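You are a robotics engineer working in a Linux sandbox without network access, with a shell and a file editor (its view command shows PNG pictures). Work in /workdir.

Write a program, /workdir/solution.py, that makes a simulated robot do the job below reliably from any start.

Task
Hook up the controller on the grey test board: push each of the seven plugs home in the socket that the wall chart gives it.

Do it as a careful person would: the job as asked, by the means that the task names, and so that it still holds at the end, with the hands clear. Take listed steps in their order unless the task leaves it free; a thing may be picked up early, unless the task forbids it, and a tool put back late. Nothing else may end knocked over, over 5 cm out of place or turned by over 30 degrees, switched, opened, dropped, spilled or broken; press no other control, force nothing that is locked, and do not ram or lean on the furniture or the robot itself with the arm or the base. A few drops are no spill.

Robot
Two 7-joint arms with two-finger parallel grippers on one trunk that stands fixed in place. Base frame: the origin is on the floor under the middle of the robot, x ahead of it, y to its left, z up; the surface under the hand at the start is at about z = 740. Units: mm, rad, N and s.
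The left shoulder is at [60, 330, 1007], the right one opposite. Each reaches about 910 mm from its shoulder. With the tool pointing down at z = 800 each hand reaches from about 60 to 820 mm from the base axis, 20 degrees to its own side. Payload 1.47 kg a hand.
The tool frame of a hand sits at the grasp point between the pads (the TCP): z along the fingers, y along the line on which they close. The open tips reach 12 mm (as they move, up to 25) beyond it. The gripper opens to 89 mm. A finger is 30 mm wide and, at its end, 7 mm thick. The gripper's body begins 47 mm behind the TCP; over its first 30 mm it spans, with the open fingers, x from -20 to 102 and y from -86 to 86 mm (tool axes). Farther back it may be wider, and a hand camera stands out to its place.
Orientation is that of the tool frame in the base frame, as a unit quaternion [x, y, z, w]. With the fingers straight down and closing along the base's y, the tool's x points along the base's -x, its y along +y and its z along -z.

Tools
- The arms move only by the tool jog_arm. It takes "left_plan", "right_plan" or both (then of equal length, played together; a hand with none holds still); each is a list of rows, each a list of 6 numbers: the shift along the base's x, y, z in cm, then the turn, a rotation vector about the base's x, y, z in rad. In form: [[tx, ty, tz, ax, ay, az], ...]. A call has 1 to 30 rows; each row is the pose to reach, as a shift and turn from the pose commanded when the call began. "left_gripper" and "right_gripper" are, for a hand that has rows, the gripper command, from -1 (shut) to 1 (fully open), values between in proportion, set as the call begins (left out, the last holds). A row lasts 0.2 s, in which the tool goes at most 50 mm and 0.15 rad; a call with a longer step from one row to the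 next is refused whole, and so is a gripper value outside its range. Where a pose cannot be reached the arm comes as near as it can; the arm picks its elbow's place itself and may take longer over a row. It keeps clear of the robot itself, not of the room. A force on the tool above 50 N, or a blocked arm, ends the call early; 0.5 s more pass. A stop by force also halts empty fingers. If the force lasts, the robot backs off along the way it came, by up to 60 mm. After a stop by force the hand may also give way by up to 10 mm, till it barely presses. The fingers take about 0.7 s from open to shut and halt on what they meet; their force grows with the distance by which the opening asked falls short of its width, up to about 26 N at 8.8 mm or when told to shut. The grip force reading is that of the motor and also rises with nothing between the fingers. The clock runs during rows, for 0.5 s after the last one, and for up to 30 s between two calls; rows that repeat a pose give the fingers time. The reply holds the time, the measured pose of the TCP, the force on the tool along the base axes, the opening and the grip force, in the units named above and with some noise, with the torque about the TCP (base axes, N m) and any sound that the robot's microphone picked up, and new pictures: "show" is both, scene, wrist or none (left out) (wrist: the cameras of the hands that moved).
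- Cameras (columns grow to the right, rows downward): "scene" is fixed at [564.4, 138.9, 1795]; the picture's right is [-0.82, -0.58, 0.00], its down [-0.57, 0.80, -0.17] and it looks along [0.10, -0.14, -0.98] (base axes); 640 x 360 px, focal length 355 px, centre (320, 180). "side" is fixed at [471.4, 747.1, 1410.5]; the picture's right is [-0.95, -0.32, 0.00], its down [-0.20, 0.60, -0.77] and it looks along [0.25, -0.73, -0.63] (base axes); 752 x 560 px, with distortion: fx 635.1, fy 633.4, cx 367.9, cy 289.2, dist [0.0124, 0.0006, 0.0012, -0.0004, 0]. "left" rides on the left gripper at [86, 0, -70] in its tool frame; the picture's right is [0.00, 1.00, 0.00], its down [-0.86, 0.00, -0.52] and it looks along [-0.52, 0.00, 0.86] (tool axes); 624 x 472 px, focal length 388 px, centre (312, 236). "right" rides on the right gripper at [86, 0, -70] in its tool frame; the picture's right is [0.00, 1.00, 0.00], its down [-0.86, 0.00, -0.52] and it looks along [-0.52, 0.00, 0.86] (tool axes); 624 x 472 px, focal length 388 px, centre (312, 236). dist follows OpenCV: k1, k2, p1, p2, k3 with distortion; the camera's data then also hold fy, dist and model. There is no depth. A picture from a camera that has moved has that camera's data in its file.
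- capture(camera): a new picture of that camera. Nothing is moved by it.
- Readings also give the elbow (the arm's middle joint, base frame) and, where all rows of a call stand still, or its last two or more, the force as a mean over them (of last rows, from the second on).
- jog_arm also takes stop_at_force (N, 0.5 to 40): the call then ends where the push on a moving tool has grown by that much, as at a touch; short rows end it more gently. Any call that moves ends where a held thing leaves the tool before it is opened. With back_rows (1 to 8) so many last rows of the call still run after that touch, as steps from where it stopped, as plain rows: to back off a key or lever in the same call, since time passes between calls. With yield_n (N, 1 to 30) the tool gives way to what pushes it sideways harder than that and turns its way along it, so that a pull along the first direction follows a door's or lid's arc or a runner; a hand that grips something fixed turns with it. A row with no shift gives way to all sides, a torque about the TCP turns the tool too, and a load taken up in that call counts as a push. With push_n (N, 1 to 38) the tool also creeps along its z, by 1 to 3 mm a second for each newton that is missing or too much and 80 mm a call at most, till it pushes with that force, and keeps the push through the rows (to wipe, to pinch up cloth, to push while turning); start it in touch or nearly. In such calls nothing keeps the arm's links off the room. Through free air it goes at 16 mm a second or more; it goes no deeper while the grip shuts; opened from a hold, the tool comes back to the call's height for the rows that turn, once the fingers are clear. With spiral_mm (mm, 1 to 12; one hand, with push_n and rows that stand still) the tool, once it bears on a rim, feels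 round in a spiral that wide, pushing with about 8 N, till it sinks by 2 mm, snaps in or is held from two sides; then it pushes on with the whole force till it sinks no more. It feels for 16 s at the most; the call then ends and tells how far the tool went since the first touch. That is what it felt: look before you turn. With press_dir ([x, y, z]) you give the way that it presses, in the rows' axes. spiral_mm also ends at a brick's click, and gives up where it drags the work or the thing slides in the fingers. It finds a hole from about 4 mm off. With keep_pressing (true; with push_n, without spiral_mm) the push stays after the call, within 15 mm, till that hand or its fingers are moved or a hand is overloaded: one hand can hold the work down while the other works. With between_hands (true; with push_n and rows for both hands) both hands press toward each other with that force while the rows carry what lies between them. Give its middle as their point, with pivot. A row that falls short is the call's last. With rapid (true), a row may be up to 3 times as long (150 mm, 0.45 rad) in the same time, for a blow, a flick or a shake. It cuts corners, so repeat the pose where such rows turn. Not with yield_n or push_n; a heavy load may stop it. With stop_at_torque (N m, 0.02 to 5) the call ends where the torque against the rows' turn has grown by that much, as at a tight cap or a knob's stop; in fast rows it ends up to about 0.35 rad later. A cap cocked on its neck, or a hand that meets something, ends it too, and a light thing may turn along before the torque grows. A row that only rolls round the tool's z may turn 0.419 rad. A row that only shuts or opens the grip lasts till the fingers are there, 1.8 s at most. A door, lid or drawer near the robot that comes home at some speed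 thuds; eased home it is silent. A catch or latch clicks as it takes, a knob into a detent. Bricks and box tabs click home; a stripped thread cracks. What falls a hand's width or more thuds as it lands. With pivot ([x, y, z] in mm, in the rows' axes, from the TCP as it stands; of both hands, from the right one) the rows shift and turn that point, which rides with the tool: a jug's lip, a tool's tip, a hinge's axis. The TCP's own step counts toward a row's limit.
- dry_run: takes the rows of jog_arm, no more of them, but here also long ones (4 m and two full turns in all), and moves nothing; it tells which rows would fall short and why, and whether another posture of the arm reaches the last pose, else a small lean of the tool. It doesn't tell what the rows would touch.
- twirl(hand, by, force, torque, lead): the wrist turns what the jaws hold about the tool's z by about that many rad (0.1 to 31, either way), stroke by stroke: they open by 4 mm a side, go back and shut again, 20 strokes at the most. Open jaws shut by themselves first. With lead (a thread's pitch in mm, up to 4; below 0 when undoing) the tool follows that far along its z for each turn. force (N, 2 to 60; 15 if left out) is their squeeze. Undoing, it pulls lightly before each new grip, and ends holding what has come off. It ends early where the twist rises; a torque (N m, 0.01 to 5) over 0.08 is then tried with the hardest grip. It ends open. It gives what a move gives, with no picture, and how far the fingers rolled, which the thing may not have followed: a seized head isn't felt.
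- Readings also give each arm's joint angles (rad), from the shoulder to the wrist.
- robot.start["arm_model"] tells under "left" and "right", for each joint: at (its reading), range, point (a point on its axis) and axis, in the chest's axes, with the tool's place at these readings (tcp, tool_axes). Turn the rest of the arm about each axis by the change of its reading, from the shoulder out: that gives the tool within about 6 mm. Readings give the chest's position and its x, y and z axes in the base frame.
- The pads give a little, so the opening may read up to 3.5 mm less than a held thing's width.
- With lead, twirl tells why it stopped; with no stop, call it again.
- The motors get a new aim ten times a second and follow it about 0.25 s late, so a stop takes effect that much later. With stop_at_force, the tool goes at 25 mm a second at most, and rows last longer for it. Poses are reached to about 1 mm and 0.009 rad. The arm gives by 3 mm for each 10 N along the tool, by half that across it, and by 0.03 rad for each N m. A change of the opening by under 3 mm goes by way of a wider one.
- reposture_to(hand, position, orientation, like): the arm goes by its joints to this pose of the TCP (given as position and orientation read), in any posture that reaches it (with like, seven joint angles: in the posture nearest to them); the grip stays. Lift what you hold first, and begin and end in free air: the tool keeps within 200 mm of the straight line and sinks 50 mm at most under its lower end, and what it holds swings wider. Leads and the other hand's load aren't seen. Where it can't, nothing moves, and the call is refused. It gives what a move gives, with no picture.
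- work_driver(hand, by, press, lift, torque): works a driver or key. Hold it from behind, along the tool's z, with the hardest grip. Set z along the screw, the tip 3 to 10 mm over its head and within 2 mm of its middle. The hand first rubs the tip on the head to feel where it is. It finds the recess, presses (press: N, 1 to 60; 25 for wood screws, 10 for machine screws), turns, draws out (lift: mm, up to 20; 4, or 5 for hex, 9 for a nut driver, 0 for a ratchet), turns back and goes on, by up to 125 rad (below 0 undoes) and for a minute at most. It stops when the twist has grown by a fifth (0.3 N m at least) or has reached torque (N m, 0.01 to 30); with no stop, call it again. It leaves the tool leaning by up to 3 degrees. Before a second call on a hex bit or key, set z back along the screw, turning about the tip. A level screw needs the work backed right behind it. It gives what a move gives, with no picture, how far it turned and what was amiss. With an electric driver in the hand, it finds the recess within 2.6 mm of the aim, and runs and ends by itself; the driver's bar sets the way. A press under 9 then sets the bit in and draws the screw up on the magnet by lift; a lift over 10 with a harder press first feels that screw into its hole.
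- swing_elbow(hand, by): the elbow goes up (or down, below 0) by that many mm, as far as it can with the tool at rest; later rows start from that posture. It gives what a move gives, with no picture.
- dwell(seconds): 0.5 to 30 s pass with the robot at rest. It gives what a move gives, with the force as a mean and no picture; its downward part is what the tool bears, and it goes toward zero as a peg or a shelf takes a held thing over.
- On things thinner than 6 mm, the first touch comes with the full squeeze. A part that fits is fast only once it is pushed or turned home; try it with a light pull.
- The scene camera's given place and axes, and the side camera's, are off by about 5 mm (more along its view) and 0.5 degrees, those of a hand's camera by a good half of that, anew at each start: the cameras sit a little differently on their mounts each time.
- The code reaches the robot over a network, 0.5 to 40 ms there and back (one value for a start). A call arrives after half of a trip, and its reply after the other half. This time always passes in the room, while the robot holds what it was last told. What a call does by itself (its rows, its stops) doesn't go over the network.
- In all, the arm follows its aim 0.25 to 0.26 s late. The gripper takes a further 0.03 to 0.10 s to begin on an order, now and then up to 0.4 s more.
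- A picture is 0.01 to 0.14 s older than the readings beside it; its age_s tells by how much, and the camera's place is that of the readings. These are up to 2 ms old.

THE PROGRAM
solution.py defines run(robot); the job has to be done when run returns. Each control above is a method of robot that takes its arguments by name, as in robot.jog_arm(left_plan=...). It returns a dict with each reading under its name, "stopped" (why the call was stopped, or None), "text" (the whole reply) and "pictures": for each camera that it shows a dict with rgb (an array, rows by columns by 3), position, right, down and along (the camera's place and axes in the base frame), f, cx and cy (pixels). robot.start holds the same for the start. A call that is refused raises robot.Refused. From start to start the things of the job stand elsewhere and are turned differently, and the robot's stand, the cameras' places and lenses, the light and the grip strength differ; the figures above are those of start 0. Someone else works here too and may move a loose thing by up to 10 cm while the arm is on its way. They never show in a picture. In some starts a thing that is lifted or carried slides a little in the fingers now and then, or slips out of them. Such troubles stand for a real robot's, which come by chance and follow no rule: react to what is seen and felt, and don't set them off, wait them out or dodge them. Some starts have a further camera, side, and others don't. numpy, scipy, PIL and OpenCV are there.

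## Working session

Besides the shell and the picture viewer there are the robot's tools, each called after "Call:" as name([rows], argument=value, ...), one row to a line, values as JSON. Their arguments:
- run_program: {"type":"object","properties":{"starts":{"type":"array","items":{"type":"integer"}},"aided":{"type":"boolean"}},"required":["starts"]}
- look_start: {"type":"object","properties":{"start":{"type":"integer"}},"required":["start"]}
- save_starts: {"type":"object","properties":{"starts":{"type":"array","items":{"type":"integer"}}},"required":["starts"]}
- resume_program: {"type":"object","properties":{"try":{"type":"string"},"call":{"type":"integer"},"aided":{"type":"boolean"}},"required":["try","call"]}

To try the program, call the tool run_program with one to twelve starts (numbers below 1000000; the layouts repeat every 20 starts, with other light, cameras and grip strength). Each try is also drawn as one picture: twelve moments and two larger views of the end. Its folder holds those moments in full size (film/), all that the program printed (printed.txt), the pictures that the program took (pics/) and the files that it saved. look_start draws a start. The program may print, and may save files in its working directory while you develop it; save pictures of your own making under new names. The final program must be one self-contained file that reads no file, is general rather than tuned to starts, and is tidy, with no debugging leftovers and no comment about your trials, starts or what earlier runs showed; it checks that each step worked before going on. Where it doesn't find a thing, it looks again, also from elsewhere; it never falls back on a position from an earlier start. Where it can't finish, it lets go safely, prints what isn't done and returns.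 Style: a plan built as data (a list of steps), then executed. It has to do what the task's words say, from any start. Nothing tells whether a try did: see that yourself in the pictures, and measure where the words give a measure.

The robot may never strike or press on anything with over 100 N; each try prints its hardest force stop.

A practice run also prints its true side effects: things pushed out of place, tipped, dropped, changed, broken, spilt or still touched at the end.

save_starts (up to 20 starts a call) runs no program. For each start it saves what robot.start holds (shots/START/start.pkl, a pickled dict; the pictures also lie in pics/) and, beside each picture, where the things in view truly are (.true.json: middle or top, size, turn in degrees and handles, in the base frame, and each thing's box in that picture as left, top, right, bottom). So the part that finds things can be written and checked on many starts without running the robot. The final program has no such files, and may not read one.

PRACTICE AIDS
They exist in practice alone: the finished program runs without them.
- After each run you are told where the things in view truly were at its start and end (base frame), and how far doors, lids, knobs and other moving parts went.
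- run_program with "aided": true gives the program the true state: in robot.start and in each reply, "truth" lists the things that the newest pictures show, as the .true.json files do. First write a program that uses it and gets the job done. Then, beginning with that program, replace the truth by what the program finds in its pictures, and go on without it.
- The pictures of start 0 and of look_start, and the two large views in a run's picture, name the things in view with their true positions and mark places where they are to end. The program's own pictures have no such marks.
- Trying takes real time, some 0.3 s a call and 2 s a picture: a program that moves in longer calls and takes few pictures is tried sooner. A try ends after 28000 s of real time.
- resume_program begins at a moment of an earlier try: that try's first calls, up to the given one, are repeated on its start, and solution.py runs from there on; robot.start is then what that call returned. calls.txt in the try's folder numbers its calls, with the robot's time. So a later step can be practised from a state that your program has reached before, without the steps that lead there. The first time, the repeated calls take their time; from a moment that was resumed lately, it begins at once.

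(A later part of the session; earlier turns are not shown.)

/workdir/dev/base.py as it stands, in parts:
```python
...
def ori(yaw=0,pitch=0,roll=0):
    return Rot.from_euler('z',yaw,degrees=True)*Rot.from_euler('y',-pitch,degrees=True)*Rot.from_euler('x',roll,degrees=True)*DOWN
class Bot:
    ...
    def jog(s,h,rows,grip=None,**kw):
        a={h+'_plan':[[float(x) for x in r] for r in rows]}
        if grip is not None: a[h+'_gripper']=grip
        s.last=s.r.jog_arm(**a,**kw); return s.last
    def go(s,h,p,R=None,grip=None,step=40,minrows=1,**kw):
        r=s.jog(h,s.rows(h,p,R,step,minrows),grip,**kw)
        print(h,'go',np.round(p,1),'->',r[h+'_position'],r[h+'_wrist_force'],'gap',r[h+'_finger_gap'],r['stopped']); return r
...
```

View /workdir/dev/m1.png

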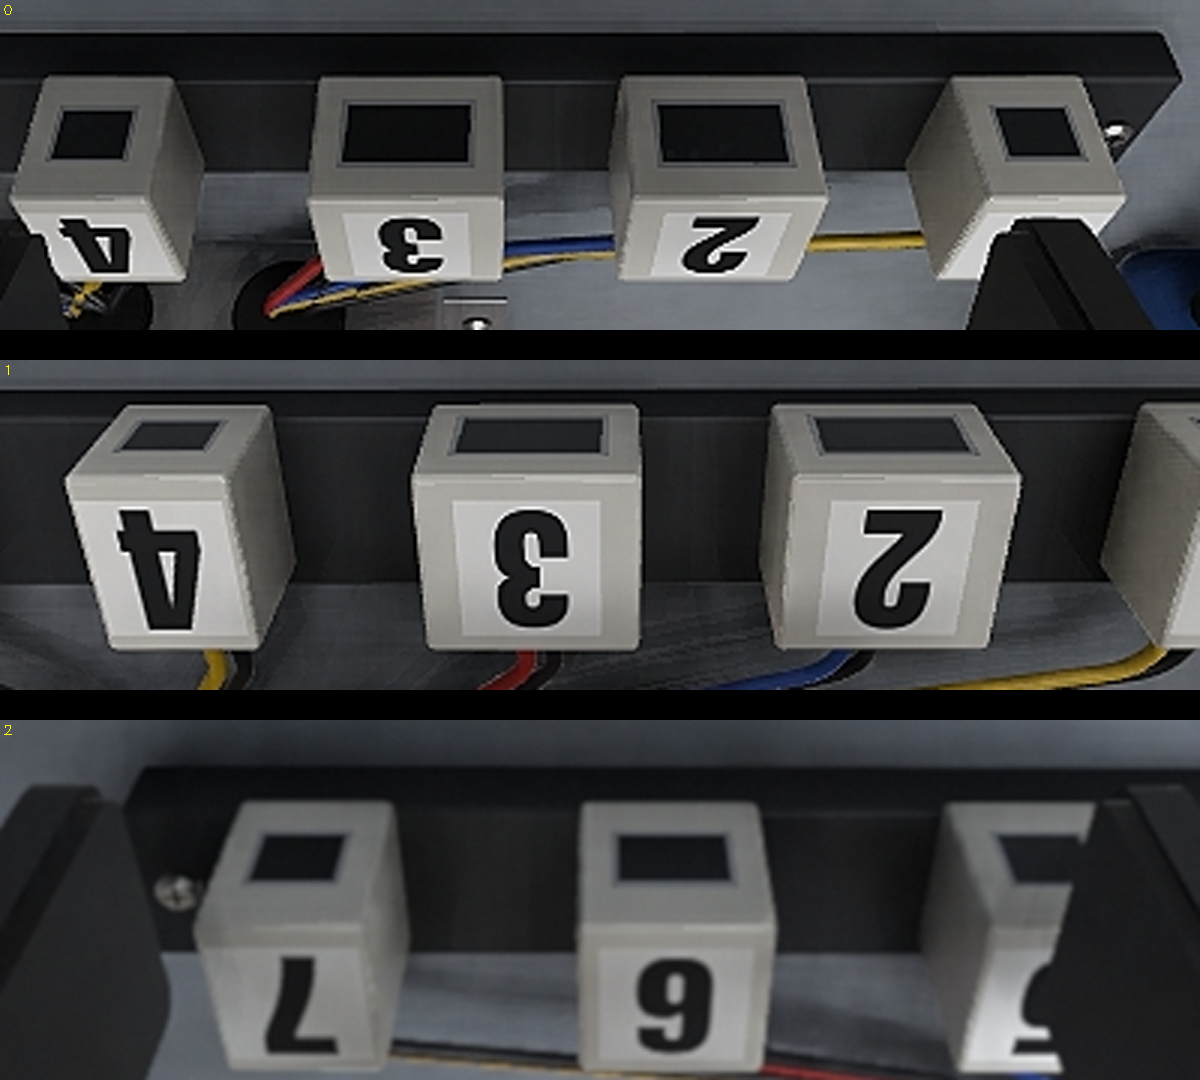

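View /workdir/dev/m2.png

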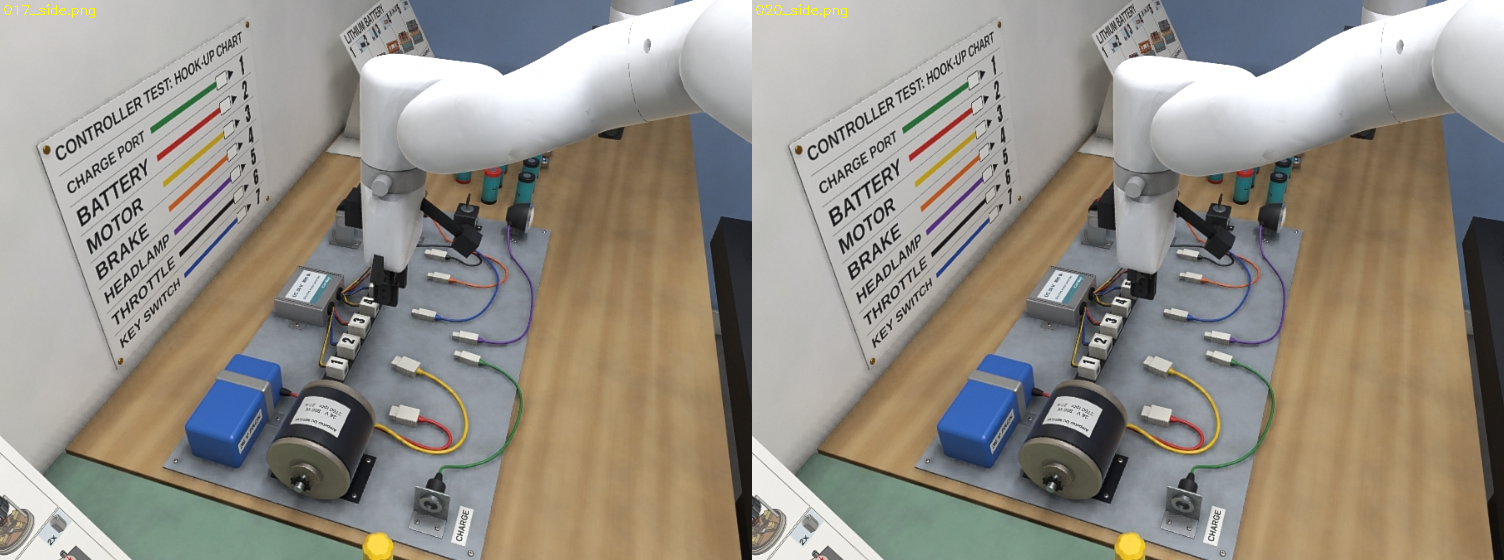

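```bash
cd /workdir; python3 - <<'E'
import json,pickle,numpy as np
from scipy.spatial.transform import Rotation as Rot
np.set_printoptions(precision=2,suppress=True,linewidth=200)
for s in range(20):
    st=pickle.load(open(f'shots/{s}/start.pkl','rb'))
    o=[]
    for h in ['left','right']:
        p=st['pictures'][h];R=Rot.from_quat(st[h+'_orientation'])
        o.append(f"{R.inv().apply(p['position']-np.array(st[h+'_position']))} al {R.inv().apply(p['along'])} rt {R.inv().apply(p['right'])} {p['f']} {p['cx']} {p['cy']} {p.get('dist')} {p['rgb'].shape[:2]} q{st[h+'_orientation']}")
    print(s,o[0]); 
    if s<3: print('  ',o[1])
def ray(c,u,v):
    d=np.array(c['along'])+(u-c['cx'])/c['f']*np.array(c['right'])+(v-c['cy'])/c['f']*np.array(c['down']);return np.array(c['position']),d/np.linalg.norm(d)
def tri(rs):
    A=sum(np.eye(3)-np.outer(d,d) for p,d in rs);b=sum((np.eye(3)-np.outer(d,d))@p for p,d in rs);return np.linalg.solve(A,b)
c1=json.load(open('runs/002_start0/pics/011_left.json'));c2=json.load(open('runs/002_start0/pics/009_left.json'))
A=[(320,77),(502,77),(310,198),(503,198),(344,99),(476,99),(338,166),(475,166),(326,281),(503,281),(348,105),(470,105),(343,161),(470,161),(624,77),(804,77),(45,77),(171,77)]
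B=[(434,405),(640,405),(413,478),(641,478),(457,417),(608,417),(449,455),(608,455),(427,649),(639,649),(463,418),(602,418),(456,452),(602,452),(772,405),(975,405),(128,405),(270,405)]
for a,b in zip(A,B): print(a,tri([ray(c1,a[0]/3+150,a[1]/3+230),ray(c2,b[0]/3+110,(b[1]-360)/3+170)]))
E
```

```text
0 [ 86.2  -0.5 -69.3] al [-0.52  0.    0.86] rt [ 0.  1. -0.] 388.3 312.0 236.0 None (472, 624) q[0.0, 1.0, 0.0, 0.0]
   [ 86.6  -0.9 -69.9] al [-0.52  0.    0.86] rt [ 0.  1. -0.] 388.3 312.0 236.0 None (472, 624) q[0.0, 1.0, 0.0, 0.0]
1 [ 86.2   0.5 -69.4] al [-0.52  0.    0.86] rt [ 0.  1. -0.] 388.3 312.0 236.0 None (472, 624) q[0.0, 1.0, 0.0, 0.0]
   [ 85.7   0.4 -70.1] al [-0.52  0.    0.86] rt [ 0.  1. -0.] 388.3 312.0 236.0 None (472, 624) q[0.0, 1.0, 0.0, 0.0]
2 [ 86.5  -0.1 -69.3] al [-0.52 -0.    0.86] rt [0. 1. 0.] 388.3 312.0 236.0 None (472, 624) q[0.0, 1.0, 0.0, 0.0]
   [ 87.    0.4 -69.9] al [-0.52  0.    0.86] rt [0. 1. 0.] 388.3 312.0 236.0 None (472, 624) q[0.0, 1.0, 0.0, 0.0]
3 [ 86.5   0.2 -69.5] al [-0.52 -0.    0.86] rt [-0.  1. -0.] 388.3 312.0 236.0 None (472, 624) q[0.0, 1.0, 0.0, 0.0]
4 [ 86.6   0.  -69.3] al [-0.52  0.    0.86] rt [ 0.  1. -0.] 388.3 312.0 236.0 None (472, 624) q[0.0, 1.0, 0.0, 0.0]
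5 [ 86.    0.5 -69.2] al [-0.52 -0.    0.86] rt [0. 1. 0.] 388.3 312.0 236.0 None (472, 624) q[0.0, 1.0, 0.0, 0.0]
6 [ 85.8   0.7 -69.4] al [-0.52  0.    0.86] rt [ 0.  1. -0.] 388.3 312.0 236.0 None (472, 624) q[0.0, 1.0, 0.0, 0.0]
7 [ 85.9   0.7 -68.9] al [-0.52  0.    0.86] rt [0. 1. 0.] 388.3 312.0 236.0 None (472, 624) q[0.0, 1.0, 0.0, 0.0]
8 [ 86.4  -0.5 -69.4] al [-0.52 -0.    0.86] rt [0. 1. 0.] 388.3 312.0 236.0 None (472, 624) q[0.0, 1.0, 0.0, 0.0]
9 [ 86.4   0.6 -69.6] al [-0.52  0.    0.86] rt [ 0.  1. -0.] 388.3 312.0 236.0 None (472, 624) q[0.0, 1.0, 0.0, 0.0]
10 [ 86.1  -0.7 -69.3] al [-0.52  0.    0.86] rt [-0.  1. -0.] 388.3 312.0 236.0 None (472, 624) q[0.0, 1.0, 0.0, 0.0]
11 [ 85.9   0.2 -69.3] al [-0.52  0.    0.86] rt [ 0.  1. -0.] 388.3 312.0 236.0 None (472, 624) q[0.0, 1.0, 0.0, 0.0]
12 [ 85.7   0.  -69.3] al [-0.52 -0.    0.86] rt [-0.  1. -0.] 388.3 312.0 236.0 None (472, 624) q[0.0, 1.0, 0.0, 0.0]
13 [ 85.8   0.6 -69.3] al [-0.52  0.    0.86] rt [ 0.  1. -0.] 388.3 312.0 236.0 None (472, 624) q[0.0, 1.0, 0.0, 0.0]
14 [ 85.8   0.4 -69.4] al [-0.52 -0.    0.86] rt [-0.  1.  0.] 388.3 312.0 236.0 None (472, 624) q[0.0, 1.0, 0.0, 0.0]
15 [ 86.4  -0.2 -68.6] al [-0.52  0.    0.86] rt [ 0.  1. -0.] 388.3 312.0 236.0 None (472, 624) q[0.0, 1.0, 0.0, 0.0]
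16 [ 86.4   0.1 -69. ] al [-0.52  0.    0.86] rt [ 0.  1. -0.] 388.3 312.0 236.0 None (472, 624) q[0.0, 1.0, 0.0, 0.0]
17 [ 85.9   0.5 -69.5] al [-0.52 -0.    0.86] rt [-0.  1. -0.] 388.3 312.0 236.0 None (472, 624) q[0.0, 1.0, 0.0, 0.0]
18 [ 86.1   0.2 -69. ] al [-0.52 -0.    0.86] rt [0. 1. 0.] 388.3 312.0 236.0 None (472, 624) q[0.0, 1.0, 0.0, 0.0]
19 [ 85.9  -0.3 -69.4] al [-0.52  0.    0.86] rt [ 0.  1. -0.] 388.3 312.0 236.0 None (472, 624) q[0.0, 1.0, 0.0, 0.0]
(320, 77) [698.95  75.66 751.48]
(502, 77) [698.92 103.52 751.57]
(310, 198) [699.43  75.82 772.18]
(503, 198) [699.41 103.27 772.23]
(344, 99) [698.87  79.43 755.61]
(476, 99) [698.85  99.37 755.65]
(338, 166) [698.7   79.58 767.37]
(475, 166) [698.68  99.3  767.42]
(326, 281) [724.63  75.5  772.59]
(503, 281) [724.6  103.49 772.65]
(348, 105) [698.36  80.29 757.04]
(470, 105) [698.35  98.53 757.08]
(343, 161) [698.69  80.3  766.54]
(470, 161) [698.67  98.56 766.58]
(624, 77) [698.92 121.78 751.59]
(804, 77) [698.88 149.27 751.7 ]
(45, 77) [698.99  33.9  751.38]
(171, 77) [698.97  53.15 751.41]
```

```bash
cd /workdir; cat > dev/vis0.py <<'E'
import numpy as np, cv2
from scipy.spatial.transform import Rotation as Rot
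from scipy.ndimage import map_coordinates

class View:
    def __init__(self, pic):
        self.rgb = np.asarray(pic['rgb'])
        self.grey = self.rgb.astype(np.float32).mean(axis=2)
        self.soft = cv2.GaussianBlur(self.grey, (0, 0), 0.7)
        self.place = np.array(pic['position'], float)
        self.axes = Rot.from_matrix(np.array([pic['right'], pic['down'], pic['along']], float).T).as_matrix()
        self.focal = np.array([pic['f'], pic.get('fy', pic['f'])], float)
        self.centre = np.array([pic['cx'], pic['cy']], float) - 0.5
        self.dist = np.array(pic.get('dist', np.zeros(5)), float)
        self.mount = np.zeros(6)
    def pose(self, mount=None):
        m = self.mount if mount is None else mount
        return self.place + self.axes @ m[:3], self.axes @ Rot.from_rotvec(m[3:6]).as_matrix()
    def project(self, pts, mount=None):
        p, A = self.pose(mount)
        c = (np.asarray(pts, float) - p) @ A
        z = np.maximum(c[..., 2], 1.0)
        x, y = c[..., 0] / z, c[..., 1] / z
        if self.dist.any():
            k1, k2, p1, p2, k3 = self.dist
            r2 = np.minimum(x*x + y*y, 4.0)
            g = 1 + r2*(k1 + r2*(k2 + r2*k3))
            x, y = x*g + 2*p1*x*y + p2*(r2 + 2*x*x), y*g + p1*(r2 + 2*y*y) + 2*p2*x*y
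        return np.stack([x, y], -1) * self.focal + self.centre
    def plan(self, img, xs, ys, z):
        X, Y = np.meshgrid(xs, ys, indexing='ij')
        uv = self.project(np.stack([X, Y, np.full_like(X, z)], -1)).astype(np.float32)
        h, w = self.grey.shape
        ok = (uv[..., 0] >= 0) & (uv[..., 0] <= w - 1) & (uv[..., 1] >= 0) & (uv[..., 1] <= h - 1)
        return cv2.remap(img, uv[..., 0], uv[..., 1], cv2.INTER_LINEAR, borderMode=cv2.BORDER_REPLICATE), ok

PITCH = 46.0
WID = [14, 22, 22, 14, 14, 17, 14]
HGT = [12, 14, 14, 12, 12, 12, 12]
def sock_y(i): return (3 - i) * PITCH

def rail_guesses(view, top=772.0, step=2.0):
    xs, ys = np.arange(350, 1000, step), np.arange(-550, 550, step)
    img, ok = view.plan(np.log(view.soft + 12), xs, ys, top)
    img = cv2.GaussianBlur(img, (0, 0), 1.0)
    out = []
    gx, gy = np.meshgrid(np.arange(-100, 101, step), np.arange(-180, 181, step), indexing='ij')
    best = np.full(img.shape, -9.0); byaw = np.zeros(img.shape)
    def shifted(a, dx, dy):
        M = np.float32([[1, 0, dy / step], [0, 1, dx / step]])
        return cv2.warpAffine(a, M, a.shape[::-1], flags=cv2.INTER_LINEAR | cv2.WARP_INVERSE_MAP, borderMode=cv2.BORDER_REPLICATE)
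    for yaw in np.radians(np.arange(-30, 30.1, 1.5)):
        c, s = np.cos(yaw), np.sin(yaw)
        at = lambda x, y: shifted(img, c*x - s*y, s*x + c*y)
        light = [0.5 * (at(2, sock_y(i) - 5) + at(2, sock_y(i) + 5)) for i in range(7)]
        dark = [at(2, sock_y(i) + PITCH / 2) for i in range(8)]
        con = np.array([light[i] - np.maximum(dark[i], dark[i+1]) for i in range(7)])
        sc = np.clip(con, -0.3, 0.8).mean(0) + 0.2*con.mean(0)
        up = sc > best
        best[up], byaw[up] = sc[up], yaw
    best[~ok] = -9
    for _ in range(3):
        i, j = np.unravel_index(best.argmax(), best.shape)
        out.append((best[i, j], xs[i], ys[j], byaw[i, j]))
        best[max(i-10, 0):i+11, max(j-10, 0):j+11] = -9
    return out
E
cat > dev/t1.py <<'E'
import sys,pickle,time; sys.path.insert(0,'dev')
from vis0 import *
for s in range(20):
    st=pickle.load(open(f'shots/{s}/start.pkl','rb'))
    o=''
    t=time.time()
    for c in ['scene','side','left','right']:
        g=rail_guesses(View(st['pictures'][c]))
        o+=f" | {c} {g[0][0]:.2f}/{g[1][0]:.2f} {g[0][1]:.0f} {g[0][2]:.0f} {np.degrees(g[0][3]):.0f}"
    print(s,o,round(time.time()-t,1))
E
python3 dev/t1.py
```

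```text
0  | scene 0.99/0.89 708 50 0 | side 0.72/0.61 700 38 0 | left 0.63/0.58 696 46 0 | right 0.50/0.43 702 0 0 7.4
1  | scene 0.97/0.93 702 40 0 | side 0.97/0.81 718 46 0 | left 0.91/0.88 698 84 0 | right 0.62/0.54 700 42 -2 6.9
2  | scene 0.97/0.90 700 48 0 | side 0.93/0.93 706 42 0 | left 0.64/0.62 700 84 0 | right 0.80/0.75 704 42 0 6.9
3  | scene 0.96/0.90 692 146 0 | side 0.79/0.72 702 140 0 | left 0.76/0.66 698 142 0 | right 0.54/0.50 702 102 0 7.0
4  | scene 0.96/0.89 680 46 0 | side 0.98/0.86 700 34 0 | left 0.88/0.82 702 88 0 | right 0.54/0.53 680 34 0 6.8
5  | scene 1.00/0.90 698 42 0 | side 0.94/0.78 716 44 0 | left 0.64/0.60 704 38 2 | right 0.65/0.56 698 32 -2 6.9
6  | scene 1.00/0.89 692 -50 0 | side 0.93/0.74 704 -42 0 | left 0.78/0.71 700 -64 0 | right 0.61/0.58 696 -56 0 6.7
7  | scene 0.97/0.87 698 40 0 | side 0.94/0.89 700 86 0 | left 0.83/0.79 696 88 0 | right 0.46/0.45 702 -4 0 6.9
8  | scene 0.97/0.90 716 34 3 | side 0.95/0.93 704 92 0 | left 0.77/0.74 702 86 0 | right 0.76/0.69 698 40 0 9.0
9  | scene 0.98/0.93 706 36 3 | side 0.84/0.83 718 34 0 | left 0.64/0.60 700 178 -2 | right 0.59/0.57 702 34 -3 8.2
10  | scene 1.00/0.89 704 -16 -2 | side 0.89/0.87 724 28 0 | left 0.72/0.68 704 -14 0 | right 0.75/0.65 698 -10 0 8.1
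11  | scene 0.99/0.95 710 62 0 | side 0.91/0.89 692 96 0 | left 0.73/0.72 702 130 0 | right 0.68/0.63 704 44 0 6.6
12  | scene 0.91/0.83 702 96 0 | side 0.86/0.81 726 84 0 | left 0.58/0.57 700 134 0 | right 0.54/0.52 698 48 0 7.1
13  | scene 0.94/0.91 702 50 0 | side 0.75/0.71 702 36 0 | left 0.56/0.54 702 176 -2 | right 0.39/0.38 696 -10 0 7.3
14  | scene 0.96/0.86 698 44 0 | side 0.93/0.93 722 90 0 | left 0.74/0.73 702 86 0 | right 0.60/0.60 710 -92 6 7.4
15  | scene 0.97/0.89 690 90 0 | side 0.70/0.65 720 82 0 | left 0.61/0.59 696 90 2 | right 0.60/0.57 698 44 -2 7.9
16  | scene 0.98/0.91 702 98 0 | side 0.97/0.90 698 98 0 | left 0.74/0.73 706 182 0 | right 0.67/0.64 708 10 0 6.8
17  | scene 0.99/0.90 704 92 0 | side 0.90/0.87 720 138 0 | left 0.99/0.91 702 90 0 | right 0.72/0.67 706 94 0 9.9
18  | scene 0.95/0.90 696 32 -2 | side 0.91/0.74 708 42 0 | left 0.60/0.58 700 84 0 | right 0.84/0.73 702 42 0 13.7
19  | scene 0.96/0.89 716 -6 0 | side 0.89/0.73 708 -4 0 | left 0.73/0.71 704 -10 0 | right 0.57/0.50 700 -12 -2 13.1
```

```bash
cd /workdir; cat dev/vis0.py dev/base.py > solution.py; cat >> solution.py <<'E'
def run(robot):
    b=Bot(robot)
    _,X,Y,_=rail_guesses(View(robot.start['pictures']['scene']))[0]
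    X=700
    out=[]
    for h,s in (('left',1),('right',-1)):
        o='right' if s>0 else 'left'
        b.go(o,[420,-s*330,1020],ori())
        for p,R in [((590,Y+s*20,980),ori()),((670,Y+s*70,860),ori()),((675,Y+s*70,850),ori(35)),((675,Y+s*70,850),ori(-35)),((660,Y+s*70,850),ori(0,20)),((660,Y+s*70,850),ori(0,0,20)),((660,Y+s*70,850),ori(0,0,-20)),((670,Y+s*92,805),ori()),((700,Y+s*20,930),ori(0,50))]:
            rows=b.rows(h,p,R); rows+= [rows[-1]]*2
            r=b.jog(h,rows,1,show='wrist'); print(h,p,r[h+'_position'],r[h+'_orientation'],r['stopped'])
            out.append((h,dict(r)))
        rows=b.rows(h,(670,Y+s*70,860),ori()); b.jog(h,rows)
        for d in [(0,0,0),(0,0.3,0),(0,0.3,0),(0,-0.3,0),(0,-0.3,0),(0,0,0.5),(0,0,-0.5),(0,1,0),(0,-1,0),(0,0,0)]:
            r=b.jog(h,[[d[0]/10,d[1]/10,d[2]/10,0,0,0]]*2); print(d,r[h+'_position'],r[h+'_orientation'],r[h+'_wrist_force'])
        b.go(h,[420,s*330,1020],ori())
    pickle.dump(out,open('views.pkl','wb'))
E
```

```text
(no output)
```

Call:
run_program(starts=[0,3,6], aided=true)

```text
start 0: the program ran to its end; ended at 74 s after 44 calls; force stops 0; side effects: none; picture: runs/003_start0/film.png
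truly, at the start (base frame, mm): red lead middle [625.0, 239.0, 749.0]; red lead plug middle [601.0, 217.0, 751.0], turned -88.0 degrees; yellow lead middle [562.0, 212.0, 751.0]; yellow lead plug middle [625.0, 130.0, 751.0], turned -101.0 degrees; green lead middle [486.0, 192.0, 749.0]; green lead plug middle [546.0, 85.0, 750.0], turned -97.0 degrees; purple lead middle [497.0, -91.0, 750.0]; purple lead plug middle [558.0, 43.0, 750.0], turned -88.0 degrees; blue lead middle [566.0, -103.0, 749.0]; blue lead plug middle [630.0, 13.0, 750.0], turned -90.0 degrees; orange lead middle [587.0, -155.0, 752.0]; orange lead plug middle [631.0, -86.0, 750.0], turned -90.0 degrees; black lead middle [662.0, -166.0, 751.0]; black lead plug middle [652.0, -148.0, 750.0], turned -91.0 degrees; lithium cell middle [533.0, -377.0, 775.0], turned -90.0 degrees; lithium cell middle [599.0, -377.0, 775.0], turned -90.0 degrees
truly, at the end (base frame, mm): red lead middle [625.0, 239.0, 749.0]; red lead plug middle [601.0, 217.0, 751.0], turned -88.0 degrees; yellow lead middle [562.0, 212.0, 751.0]; yellow lead plug middle [625.0, 130.0, 751.0], turned -101.0 degrees; green lead middle [486.0, 192.0, 749.0]; green lead plug middle [546.0, 85.0, 750.0], turned -97.0 degrees; purple lead middle [497.0, -91.0, 750.0]; purple lead plug middle [558.0, 43.0, 750.0], turned -88.0 degrees; blue lead middle [566.0, -103.0, 749.0]; blue lead plug middle [630.0, 13.0, 750.0], turned -90.0 degrees; orange lead middle [587.0, -155.0, 752.0]; orange lead plug middle [631.0, -86.0, 750.0], turned -90.0 degrees; black lead middle [662.0, -166.0, 751.0]; black lead plug middle [652.0, -148.0, 750.0], turned -91.0 degrees; yellow nut driver middle [558.0, 463.0, 809.0], turned -90.0 degrees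; lithium cell middle [533.0, -377.0, 775.0], turned -90.0 degrees
) [671.0, 122.7, 859.1] [0.002, 1.0, 0.002, 0.003] [0.0, 0.3, -0.2]
(0, 0.3, 0) [670.1, 122.0, 859.6] [0.002, 1.0, 0.002, 0.003] [0.8, -0.3, 0.6]
(0, -0.3, 0) [670.2, 122.0, 859.5] [0.002, 1.0, 0.002, 0.003] [0.1, 0.0, -0.2]
(0, -0.3, 0) [670.9, 121.1, 859.3] [0.002, 1.0, 0.002, 0.003] [-0.2, -0.3, 0.9]
(0, 0, 0.5) [670.8, 121.1, 859.4] [0.002, 1.0, 0.002, 0.003] [0.6, 0.9, -0.9]
(0, 0, -0.5) [670.4, 121.0, 859.6] [0.002, 1.0, 0.002, 0.003] [0.3, 1.4, 0.3]
(0, 1, 0) [670.6, 122.5, 859.6] [0.002, 1.0, 0.002, 0.003] [-0.5, -0.5, -0.4]
(0, -1, 0) [670.5, 121.0, 859.5] [0.002, 1.0, 0.002, 0.003] [0.1, 0.4, 0.2]
(0, 0, 0) [670.4, 121.0, 859.6] [0.002, 1.0, 0.002, 0.003] [-0.5, 0.1, 0.1]
left go [ 420  330 1020] -> [419.6, 330.7, 1020.3] [0.3, 0.0, 0.0] gap 88.8 None
left go [ 420  330 1020] -> [421.2, 330.0, 1019.6] [0.4, 0.9, 0.9] gap 88.8 None
right (590, np.float64(30.0), 980) [590.1, 28.1, 979.1] [0.0, 1.0, 0.0, 0.0] None
right (670, np.float64(-20.0), 860) [668.5, -20.1, 859.9] [0.0, 1.0, 0.0, 0.0] None
right (675, np.float64(-20.0), 850) [677.1, -18.6, 850.8] [-0.301, 0.954, 0.0, 0.001] None
right (675, np.float64(-20.0), 850) [675.4, -19.4, 849.8] [0.302, 0.953, 0.0, 0.0] None
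right (660, np.float64(-20.0), 850) [658.9, -20.5, 849.7] [-0.003, 0.985, 0.001, 0.172] None
right (660, np.float64(-20.0), 850) [660.4, -20.5, 850.4] [0.0, 0.985, 0.172, 0.0] None
right (660, np.float64(-20.0), 850) [659.2, -20.7, 850.0] [0.002, 0.985, -0.174, 0.002] None
right (670, np.float64(-42.0), 805) [670.9, -41.3, 805.0] [-0.003, 1.0, 0.001, 0.001] None
right (700, np.float64(30.0), 930) [699.8, 30.4, 930.2] [0.002, 0.907, 0.0, 0.421] None
(0, 0, 0) [670.5, -20.3, 859.8] [0.0, 1.0, 0.002, -0.001] [1.0, 0.5, 0.1]
(0, 0.3, 0) [670.5, -20.3, 859.7] [0.0, 1.0, 0.002, -0.001] [0.1, -0.1, 0.8]
(0, 0.3, 0) [670.0, -19.4, 859.9] [0.0, 1.0, 0.002, -0.001] [-0.5, 0.2, -0.8]
(0, -0.3, 0) [670.2, -19.3, 859.8] [0.0, 1.0, 0.002, -0.001] [0.4, 0.2, 0.0]
(0, -0.3, 0) [670.9, -20.2, 859.8] [0.0, 1.0, 0.002, -0.001] [0.2, 0.1, -0.2]
(0, 0, 0.5) [670.9, -20.1, 859.8] [0.0, 1.0, 0.002, -0.001] [0.2, 0.6, -0.8]
(0, 0, -0.5) [670.9, -20.1, 859.8] [0.0, 1.0, 0.002, -0.001] [0.2, -0.1, -0.2]
(0, 1, 0) [670.7, -18.5, 859.7] [0.0, 1.0, 0.002, -0.001] [0.3, 0.3, -0.7]
(0, -1, 0) [670.2, -19.5, 859.7] [0.0, 1.0, 0.002, -0.001] [0.0, 0.5, 0.3]
(0, 0, 0) [670.3, -19.5, 859.9] [0.0, 1.0, 0.002, -0.001] [0.3, 0.4, -0.4]
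right go [ 420 -330 1020] -> [420.5, -329.7, 1018.5] [-0.2, 0.0, 1.0] gap 88.7 None

start 3: the program ran to its end; ended at 69 s after 44 calls; force stops 0; side effects: none; picture: runs/003_start3/film.png
truly, at the start (base frame, mm): red lead middle [632.0, 334.0, 749.0]; red lead plug middle [633.0, 306.0, 751.0], turned -84.0 degrees; yellow lead middle [564.0, 305.0, 751.0]; yellow lead plug middle [632.0, 226.0, 751.0], turned -99.0 degrees; green lead middle [501.0, 288.0, 750.0]; green lead plug middle [579.0, 188.0, 750.0], turned -94.0 degrees; purple lead middle [508.0, 7.0, 750.0]; purple lead plug middle [591.0, 137.0, 750.0], turned -83.0 degrees; blue lead middle [545.0, -16.0, 747.0]; blue lead plug middle [589.0, 98.0, 750.0], turned -91.0 degrees; orange lead middle [573.0, -54.0, 753.0]; orange lead plug middle [580.0, 21.0, 750.0], turned -98.0 degrees; black lead middle [659.0, -62.0, 751.0]; black lead plug middle [642.0, -37.0, 750.0], turned -86.0 degrees; lithium cell middle [533.0, -277.0, 775.0], turned -90.0 degrees; lithium cell middle [599.0, -277.0, 775.0], turned -90.0 degrees
truly, at the end (base frame, mm): red lead middle [632.0, 334.0, 749.0]; red lead plug middle [633.0, 306.0, 751.0], turned -84.0 degrees; yellow lead middle [564.0, 305.0, 751.0]; yellow lead plug middle [632.0, 226.0, 751.0], turned -99.0 degrees; green lead middle [501.0, 288.0, 750.0]; green lead plug middle [579.0, 188.0, 750.0], turned -94.0 degrees; purple lead middle [508.0, 7.0, 750.0]; purple lead plug middle [591.0, 137.0, 750.0], turned -83.0 degrees; blue lead middle [545.0, -16.0, 747.0]; blue lead plug middle [589.0, 98.0, 750.0], turned -91.0 degrees; orange lead middle [573.0, -54.0, 753.0]; orange lead plug middle [580.0, 21.0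, 750.0], turned -98.0 degrees; black lead middle [659.0, -62.0, 751.0]; black lead plug middle [642.0, -37.0, 750.0], turned -86.0 degrees; lithium cell middle [533.0, -341.0, 775.0], turned -90.0 degrees; lithium cell middle [533.0, -277.0, 775.0], turned -90.0 degrees
 -0.001] [0.1, 0.6, 0.7]
(0, 0.3, 0) [670.2, 217.0, 860.0] [-0.002, 1.0, 0.003, -0.001] [-1.2, 0.5, -0.3]
(0, -0.3, 0) [670.2, 216.9, 861.0] [-0.002, 1.0, 0.003, -0.001] [-0.5, -0.1, 0.1]
(0, -0.3, 0) [670.2, 216.9, 860.9] [-0.002, 1.0, 0.003, -0.001] [0.8, -0.4, -0.3]
(0, 0, 0.5) [670.2, 215.4, 862.0] [-0.002, 1.0, 0.003, -0.001] [-0.1, 0.1, 0.2]
(0, 0, -0.5) [670.9, 216.5, 861.0] [-0.002, 1.0, 0.003, -0.001] [0.0, 0.3, -0.5]
(0, 1, 0) [669.9, 217.0, 861.1] [-0.002, 1.0, 0.003, -0.001] [0.2, -0.5, -0.6]
(0, -1, 0) [670.0, 217.0, 861.0] [-0.002, 1.0, 0.003, -0.001] [0.6, -0.5, 1.2]
(0, 0, 0) [670.0, 217.0, 861.0] [-0.002, 1.0, 0.003, -0.001] [-0.2, 0.1, 0.4]
left go [ 420  330 1020] -> [418.4, 329.6, 1019.8] [-0.2, 0.8, 0.1] gap 88.8 None
left go [ 420  330 1020] -> [419.8, 329.4, 1019.9] [0.2, -0.4, 0.0] gap 88.8 None
right (590, np.float64(126.0), 980) [585.8, 111.0, 981.1] [0.0, 1.0, 0.0, 0.0] None
right (670, np.float64(76.0), 860) [621.4, 94.2, 929.7] [0.0, 1.0, 0.001, 0.003] None
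right (675, np.float64(76.0), 850) [630.0, 89.9, 913.0] [-0.059, 0.998, 0.002, 0.003] None
right (675, np.float64(76.0), 850) [639.7, 85.1, 895.7] [0.029, 1.0, 0.002, 0.005] None
right (660, np.float64(76.0), 850) [660.5, 75.2, 848.9] [0.0, 0.985, 0.002, 0.173] None
right (660, np.float64(76.0), 850) [659.7, 77.7, 851.2] [0.0, 0.985, 0.171, 0.0] None
right (660, np.float64(76.0), 850) [659.6, 77.0, 849.7] [0.003, 1.0, 0.017, 0.003] None
right (670, np.float64(54.0), 805) [670.0, 54.8, 805.0] [-0.003, 1.0, 0.002, -0.001] None
right (700, np.float64(126.0), 930) [698.5, 124.0, 930.6] [0.003, 0.906, -0.002, 0.423] None
(0, 0, 0) [673.6, 82.2, 868.5] [-0.002, 0.999, 0.0, 0.055] [-0.5, -0.1, 0.0]
(0, 0.3, 0) [673.6, 82.1, 868.4] [-0.002, 0.999, 0.0, 0.055] [0.1, 0.1, 0.2]
(0, 0.3, 0) [673.6, 82.1, 868.6] [-0.002, 0.999, 0.0, 0.055] [-0.7, 0.0, -0.9]
(0, -0.3, 0) [673.1, 81.4, 868.3] [-0.002, 0.999, 0.0, 0.055] [-0.1, -0.6, -0.4]
(0, -0.3, 0) [673.3, 81.4, 869.0] [-0.001, 0.999, 0.0, 0.055] [0.1, -0.6, 0.3]
(0, 0, 0.5) [673.1, 81.5, 869.3] [-0.002, 0.999, 0.001, 0.055] [-0.2, -0.4, 0.1]
(0, 0, -0.5) [673.2, 81.6, 868.9] [-0.001, 0.998, 0.001, 0.056] [-0.4, 0.6, 0.2]
(0, 1, 0) [673.6, 81.8, 868.9] [-0.002, 0.998, 0.001, 0.056] [-1.0, -0.4, 0.9]
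(0, -1, 0) [673.7, 80.3, 869.2] [-0.002, 0.998, 0.001, 0.056] [-1.0, 0.1, -0.1]
(0, 0, 0) [673.7, 80.3, 869.2] [-0.002, 0.998, 0.001, 0.056] [0.3, 0.1, -0.6]
right go [ 420 -330 1020] -> [419.0, -329.4, 1020.3] [0.2, 0.3, 0.6] gap 88.9 None

start 6: the program ran to its end; ended at 71 s after 44 calls; force stops 0; side effects: none; picture: runs/003_start6/film.png
truly, at the start (base frame, mm): red lead middle [622.0, 117.0, 749.0]; red lead plug middle [579.0, 74.0, 751.0], turned -89.0 degrees; yellow lead middle [553.0, 105.0, 751.0]; yellow lead plug middle [604.0, 27.0, 751.0], turned -91.0 degrees; green lead middle [488.0, 93.0, 749.0]; green lead plug middle [553.0, -12.0, 750.0], turned -99.0 degrees; purple lead middle [526.0, -186.0, 750.0]; purple lead plug middle [618.0, -59.0, 750.0], turned -89.0 degrees; blue lead middle [552.0, -222.0, 747.0]; blue lead plug middle [613.0, -109.0, 750.0], turned -79.0 degrees; orange lead middle [587.0, -258.0, 752.0]; orange lead plug middle [632.0, -199.0, 750.0], turned -102.0 degrees; black lead middle [655.0, -264.0, 751.0]; black lead plug middle [626.0, -244.0, 750.0], turned -86.0 degrees; yellow nut driver middle [558.0, 363.0, 809.0], turned -90.0 degrees; lithium cell middle [533.0, -477.0, 775.0], turned -90.0 degrees
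truly, at the end (base frame, mm): red lead middle [622.0, 117.0, 749.0]; red lead plug middle [579.0, 74.0, 751.0], turned -89.0 degrees; yellow lead middle [553.0, 105.0, 751.0]; yellow lead plug middle [604.0, 27.0, 751.0], turned -91.0 degrees; green lead middle [488.0, 93.0, 749.0]; green lead plug middle [553.0, -12.0, 750.0], turned -99.0 degrees; purple lead middle [526.0, -186.0, 750.0]; purple lead plug middle [618.0, -59.0, 750.0], turned -89.0 degrees; blue lead middle [552.0, -222.0, 747.0]; blue lead plug middle [613.0, -109.0, 750.0], turned -79.0 degrees; orange lead middle [587.0, -258.0, 752.0]; orange lead plug middle [632.0, -199.0, 750.0], turned -102.0 degrees; black lead middle [655.0, -264.0, 751.0]; black lead plug middle [626.0, -244.0, 750.0], turned -86.0 degrees; yellow nut driver middle [558.0, 363.0, 809.0], turned -90.0 degrees; long nut middle [423.0, 408.0, 747.0], turned -90.0 degrees
0.0] [-0.9, 0.2, -0.3]
(0, 0.3, 0) [669.5, 21.4, 860.8] [0.001, 1.0, 0.0, 0.0] [-0.4, -0.1, 0.3]
(0, -0.3, 0) [669.2, 21.0, 860.4] [0.001, 1.0, 0.0, 0.0] [-0.4, 0.3, 0.2]
(0, -0.3, 0) [669.4, 20.6, 860.2] [0.001, 1.0, 0.0, -0.001] [0.1, 0.5, -0.2]
(0, 0, 0.5) [669.4, 20.6, 860.2] [0.001, 1.0, 0.0, 0.0] [0.2, 0.3, 0.9]
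(0, 0, -0.5) [669.4, 20.6, 860.2] [0.001, 1.0, 0.0, 0.0] [0.8, -0.1, 0.4]
(0, 1, 0) [669.4, 20.6, 860.2] [0.001, 1.0, 0.0, 0.0] [1.0, 0.1, -0.3]
(0, -1, 0) [669.5, 19.3, 859.2] [0.001, 1.0, 0.0, -0.001] [0.0, -0.1, -1.4]
(0, 0, 0) [669.5, 19.3, 859.4] [0.001, 1.0, 0.0, 0.0] [0.3, 0.5, -0.7]
left go [ 420  330 1020] -> [418.4, 330.5, 1018.9] [0.5, 0.7, -0.3] gap 88.7 None
left go [ 420  330 1020] -> [420.6, 330.5, 1020.7] [0.1, -0.9, -0.1] gap 88.7 None
right (590, np.float64(-70.0), 980) [590.7, -69.6, 979.4] [0.0, 1.0, 0.0, 0.0] None
right (670, np.float64(-120.0), 860) [673.1, -119.0, 859.9] [0.0, 1.0, 0.0, 0.0] None
right (675, np.float64(-120.0), 850) [671.8, -120.3, 851.0] [-0.301, 0.954, 0.001, 0.002] None
right (675, np.float64(-120.0), 850) [674.7, -120.7, 849.9] [0.302, 0.953, -0.001, -0.001] None
right (660, np.float64(-120.0), 850) [659.7, -120.3, 849.6] [0.0, 0.985, 0.001, 0.17] None
right (660, np.float64(-120.0), 850) [659.7, -119.1, 850.6] [-0.003, 0.985, 0.173, 0.003] None
right (660, np.float64(-120.0), 850) [660.2, -121.2, 849.8] [0.002, 0.985, -0.174, 0.001] None
right (670, np.float64(-142.0), 805) [668.6, -140.9, 804.5] [0.0, 1.0, 0.001, -0.001] None
right (700, np.float64(-70.0), 930) [702.5, -71.4, 930.4] [0.001, 0.906, 0.002, 0.423] None
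(0, 0, 0) [668.6, -119.2, 860.8] [-0.004, 1.0, -0.004, 0.001] [0.7, 0.0, -0.3]
(0, 0.3, 0) [668.2, -119.3, 860.3] [-0.004, 1.0, -0.004, 0.001] [0.3, -0.4, -0.6]
(0, 0.3, 0) [669.0, -118.5, 860.1] [-0.004, 1.0, -0.004, 0.001] [0.0, -0.1, -0.9]
(0, -0.3, 0) [669.0, -118.5, 860.2] [-0.004, 1.0, -0.004, 0.001] [-1.1, -0.1, -0.1]
(0, -0.3, 0) [668.4, -119.2, 860.4] [-0.003, 1.0, -0.004, 0.001] [-0.2, 0.3, -0.7]
(0, 0, 0.5) [669.0, -118.6, 860.4] [-0.003, 1.0, -0.004, 0.001] [-0.2, -0.3, 0.8]
(0, 0, -0.5) [669.0, -118.6, 860.5] [-0.003, 1.0, -0.004, 0.001] [0.2, 0.2, 0.0]
(0, 1, 0) [669.2, -118.5, 859.2] [-0.003, 1.0, -0.004, 0.001] [0.0, 0.0, 0.1]
(0, -1, 0) [668.4, -118.6, 859.6] [-0.003, 1.0, -0.004, 0.001] [-0.3, 0.2, 0.6]
(0, 0, 0) [668.5, -118.8, 859.5] [-0.003, 1.0, -0.004, 0.001] [-0.8, -0.3, -0.6]
right go [ 420 -330 1020] -> [419.1, -330.3, 1018.7] [-0.6, -0.2, -0.4] gap 89.1 None
```

```bash
cd /workdir; python3 - <<'E'
import pickle,numpy as np
from scipy.spatial.transform import Rotation as Rot
np.set_printoptions(precision=2,suppress=True,linewidth=200)
v=pickle.load(open('runs/003_start3/views.pkl','rb'))
for k in (9,10): print(v[k][1]['text'][:900]); print([x for x in v[k][1] if x not in('pictures','truth','text')]);print()
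v=pickle.load(open('runs/003_start0/views.pkl','rb'))
for h,r in v:
    p=r['pictures'][h];R=Rot.from_quat(r[h+'_orientation'])
    A=np.array([p['right'],p['down'],p['along']]).T
    print(h,A.T@(np.array(r[h+'_position'])-p['position']),(Rot.from_matrix(A).inv()*R).as_rotvec(degrees=True),r['time_s'],r[h+'_joint angles'])
E
cat runs/003_start3/calls.txt | sed -n 20,36p
```

```text
time_s: 41.9
left_position: [420.7, 328.9, 1019.8]
left_orientation: [0.001, 1.0, -0.001, 0.0]
left_wrist_force: [-0.4, -0.3, -1.5]
left_ft_torque: [0.01, -0.01, 0.0]
left_finger_gap: 88.8
left_grip_force: 0.0
left_joint angles: [-1.813, 0.869, 2.196, 2.227, -0.667, 1.529, -2.515]
left_elbow: [50.7, 538.0, 1217.4]
right_position: [585.8, 111.0, 981.1]
right_orientation: [0.0, 1.0, 0.0, 0.0]
right_wrist_force: [-0.7, 0.6, 0.3]
right_ft_torque: [0.02, -0.03, 0.0]
right_finger_gap: 88.9
right_grip_force: 0.1
right_joint angles: [0.693, 1.038, 0.023, 0.415, -0.021, 1.688, -2.44]
right_elbow: [276.3, -149.2, 1113.6]
right hand out of reach, approached as far as the arm can: row 13 (row 13: the arm is stretched; short by 15.0 mm and 0.0 rad)
right joints allow a turn about the tool's z of: [5.585, -0.698]
chest position: [0.1, -0.1, 1007.1]
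chest axes: [[1.0, 0.0, 0.0], [0.0, 1.0, 0.0], [0.0, 
['stopped', 'time_s', 'left_position', 'left_orientation', 'left_wrist_force', 'left_ft_torque', 'left_finger_gap', 'left_grip_force', 'left_joint angles', 'left_elbow', 'right_position', 'right_orientation', 'right_wrist_force', 'right_ft_torque', 'right_finger_gap', 'right_grip_force', 'right_joint angles', 'right_elbow', 'right hand out of reach, approached as far as the arm can', "right joints allow a turn about the tool's z of", 'chest position', 'chest axes']

time_s: 43.6
left_position: [420.7, 329.0, 1019.7]
left_orientation: [0.001, 1.0, -0.001, 0.0]
left_wrist_force: [-0.4, 0.8, 0.5]
left_ft_torque: [-0.02, 0.05, 0.01]
left_finger_gap: 88.8
left_grip_force: 0.0
left_joint angles: [-1.813, 0.869, 2.196, 2.227, -0.667, 1.529, -2.515]
left_elbow: [50.7, 538.0, 1217.4]
right_position: [621.4, 94.2, 929.7]
right_orientation: [0.0, 1.0, 0.001, 0.003]
right_wrist_force: [0.0, 0.4, 0.2]
right_ft_torque: [0.0, 0.01, 0.0]
right_finger_gap: 88.9
right_grip_force: 0.3
right_joint angles: [0.642, 1.145, 0.026, 0.372, -0.024, 1.62, -2.491]
right_elbow: [290.9, -157.3, 1080.2]
right hand out of reach, approached as far as the arm can: row 2 (row 2: the arm is stretched; short by 10.0 mm and 0.0 rad)
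right joints allow a turn about the tool's z of: [5.585, -0.524]
chest position: [0.1, -0.1, 1007.1]
chest axes: [[1.0, 0.0, 0.0], [0.0, 1.0, 0.0], [0.0, 0.0
['stopped', 'time_s', 'left_position', 'left_orientation', 'left_wrist_force', 'left_ft_torque', 'left_finger_gap', 'left_grip_force', 'left_joint angles', 'left_elbow', 'right_position', 'right_orientation', 'right_wrist_force', 'right_ft_torque', 'right_finger_gap', 'right_grip_force', 'right_joint angles', 'right_elbow', 'right hand out of reach, approached as far as the arm can', "right joints allow a turn about the tool's z of", 'chest position', 'chest axes']

left [  0.55  37.75 104.01] [ 24.52  24.28 -87.57] 6.4 [0.635, 0.422, -0.234, 1.457, 0.099, 1.274, -2.747]
left [  0.36  37.6  103.68] [ 24.5   24.3  -87.54] 8.2 [0.503, 0.709, -0.241, 1.365, 0.176, 1.089, -2.904]
left [  0.4   37.86 103.92] [ 24.46  24.43 -87.6 ] 10.1 [0.55, 0.761, -0.323, 1.314, 0.248, 1.108, -2.332]
left [  0.17  37.7  103.34] [ 24.44  24.31 -87.59] 13.1 [-0.229, 0.948, 0.904, 1.286, -0.737, 1.244, -3.061]
left [ -0.16  37.9  103.76] [ 24.5   24.24 -87.57] 15.2 [-0.3, 0.651, 0.768, 1.787, -0.899, 0.691, -2.19]
left [  0.85  37.54 104.18] [ 24.53  24.31 -87.59] 17.0 [0.082, 0.929, 0.649, 1.136, -0.803, 1.475, -2.382]
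left [  0.24  37.8  103.75] [ 24.55  24.34 -87.59] 19.2 [-0.487, 0.911, 0.997, 1.55, -0.489, 0.941, -2.618]
left [  0.46  37.89 103.65] [ 24.5   24.34 -87.52] 20.7 [-0.232, 0.918, 0.775, 1.408, -0.681, 1.091, -2.485]
left [  0.41  38.16 104.11] [ 24.54  24.38 -87.7 ] 23.1 [-0.003, 0.496, 0.478, 1.792, -1.557, 0.461, -1.478]
right [  0.55  37.74 104.32] [ 24.55  24.32 -87.55] 42.0 [0.707, 0.625, -0.18, 1.143, 0.106, 1.381, -2.601]
right [  0.97  37.95 104.55] [ 24.53  24.33 -87.54] 43.7 [0.555, 0.881, -0.15, 1.052, 0.122, 1.216, -2.726]
right [  0.6   37.94 104.92] [ 24.57  24.36 -87.6 ] 45.7 [0.154, 1.023, 0.646, 0.963, -0.56, 1.304, -3.061]
right [  0.76  37.1  104.03] [ 24.42  24.23 -87.56] 48.6 [0.234, 0.969, 0.454, 0.99, -0.389, 1.257, -1.899]
right [  0.83  37.74 104.74] [ 24.47  24.32 -87.64] 50.8 [0.134, 0.682, 0.473, 1.592, -0.703, 0.721, -2.189]
right [  0.73  37.47 104.86] [ 24.47  24.34 -87.54] 52.5 [-0.133, 0.881, 0.757, 1.393, -0.304, 0.909, -2.599]
right [  0.63  37.83 104.11] [ 24.52  24.23 -87.61] 54.8 [0.515, 1.237, 0.314, 0.449, -0.578, 1.686, -2.491]
right [  0.63  37.75 104.78] [ 24.45  24.32 -87.59] 56.4 [0.106, 0.983, 0.571, 1.155, -0.517, 1.14, -2.466]
right [  0.99  37.71 104.65] [ 24.52  24.25 -87.69] 58.8 [0.422, 0.602, 0.188, 1.578, -1.306, 0.524, -1.557]
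20 34.1 s jog_arm
21 35.0 s jog_arm
22 37.1 s jog_arm
23 37.9 s jog_arm
24 41.9 s jog_arm
25 43.6 s jog_arm
26 44.6 s jog_arm
27 45.5 s jog_arm
28 47.1 s jog_arm
29 48.9 s jog_arm
30 50.3 s jog_arm
31 51.6 s jog_arm
32 54.0 s jog_arm
33 56.1 s jog_arm
34 57.0 s jog_arm
35 58.0 s jog_arm
36 58.9 s jog_arm
```

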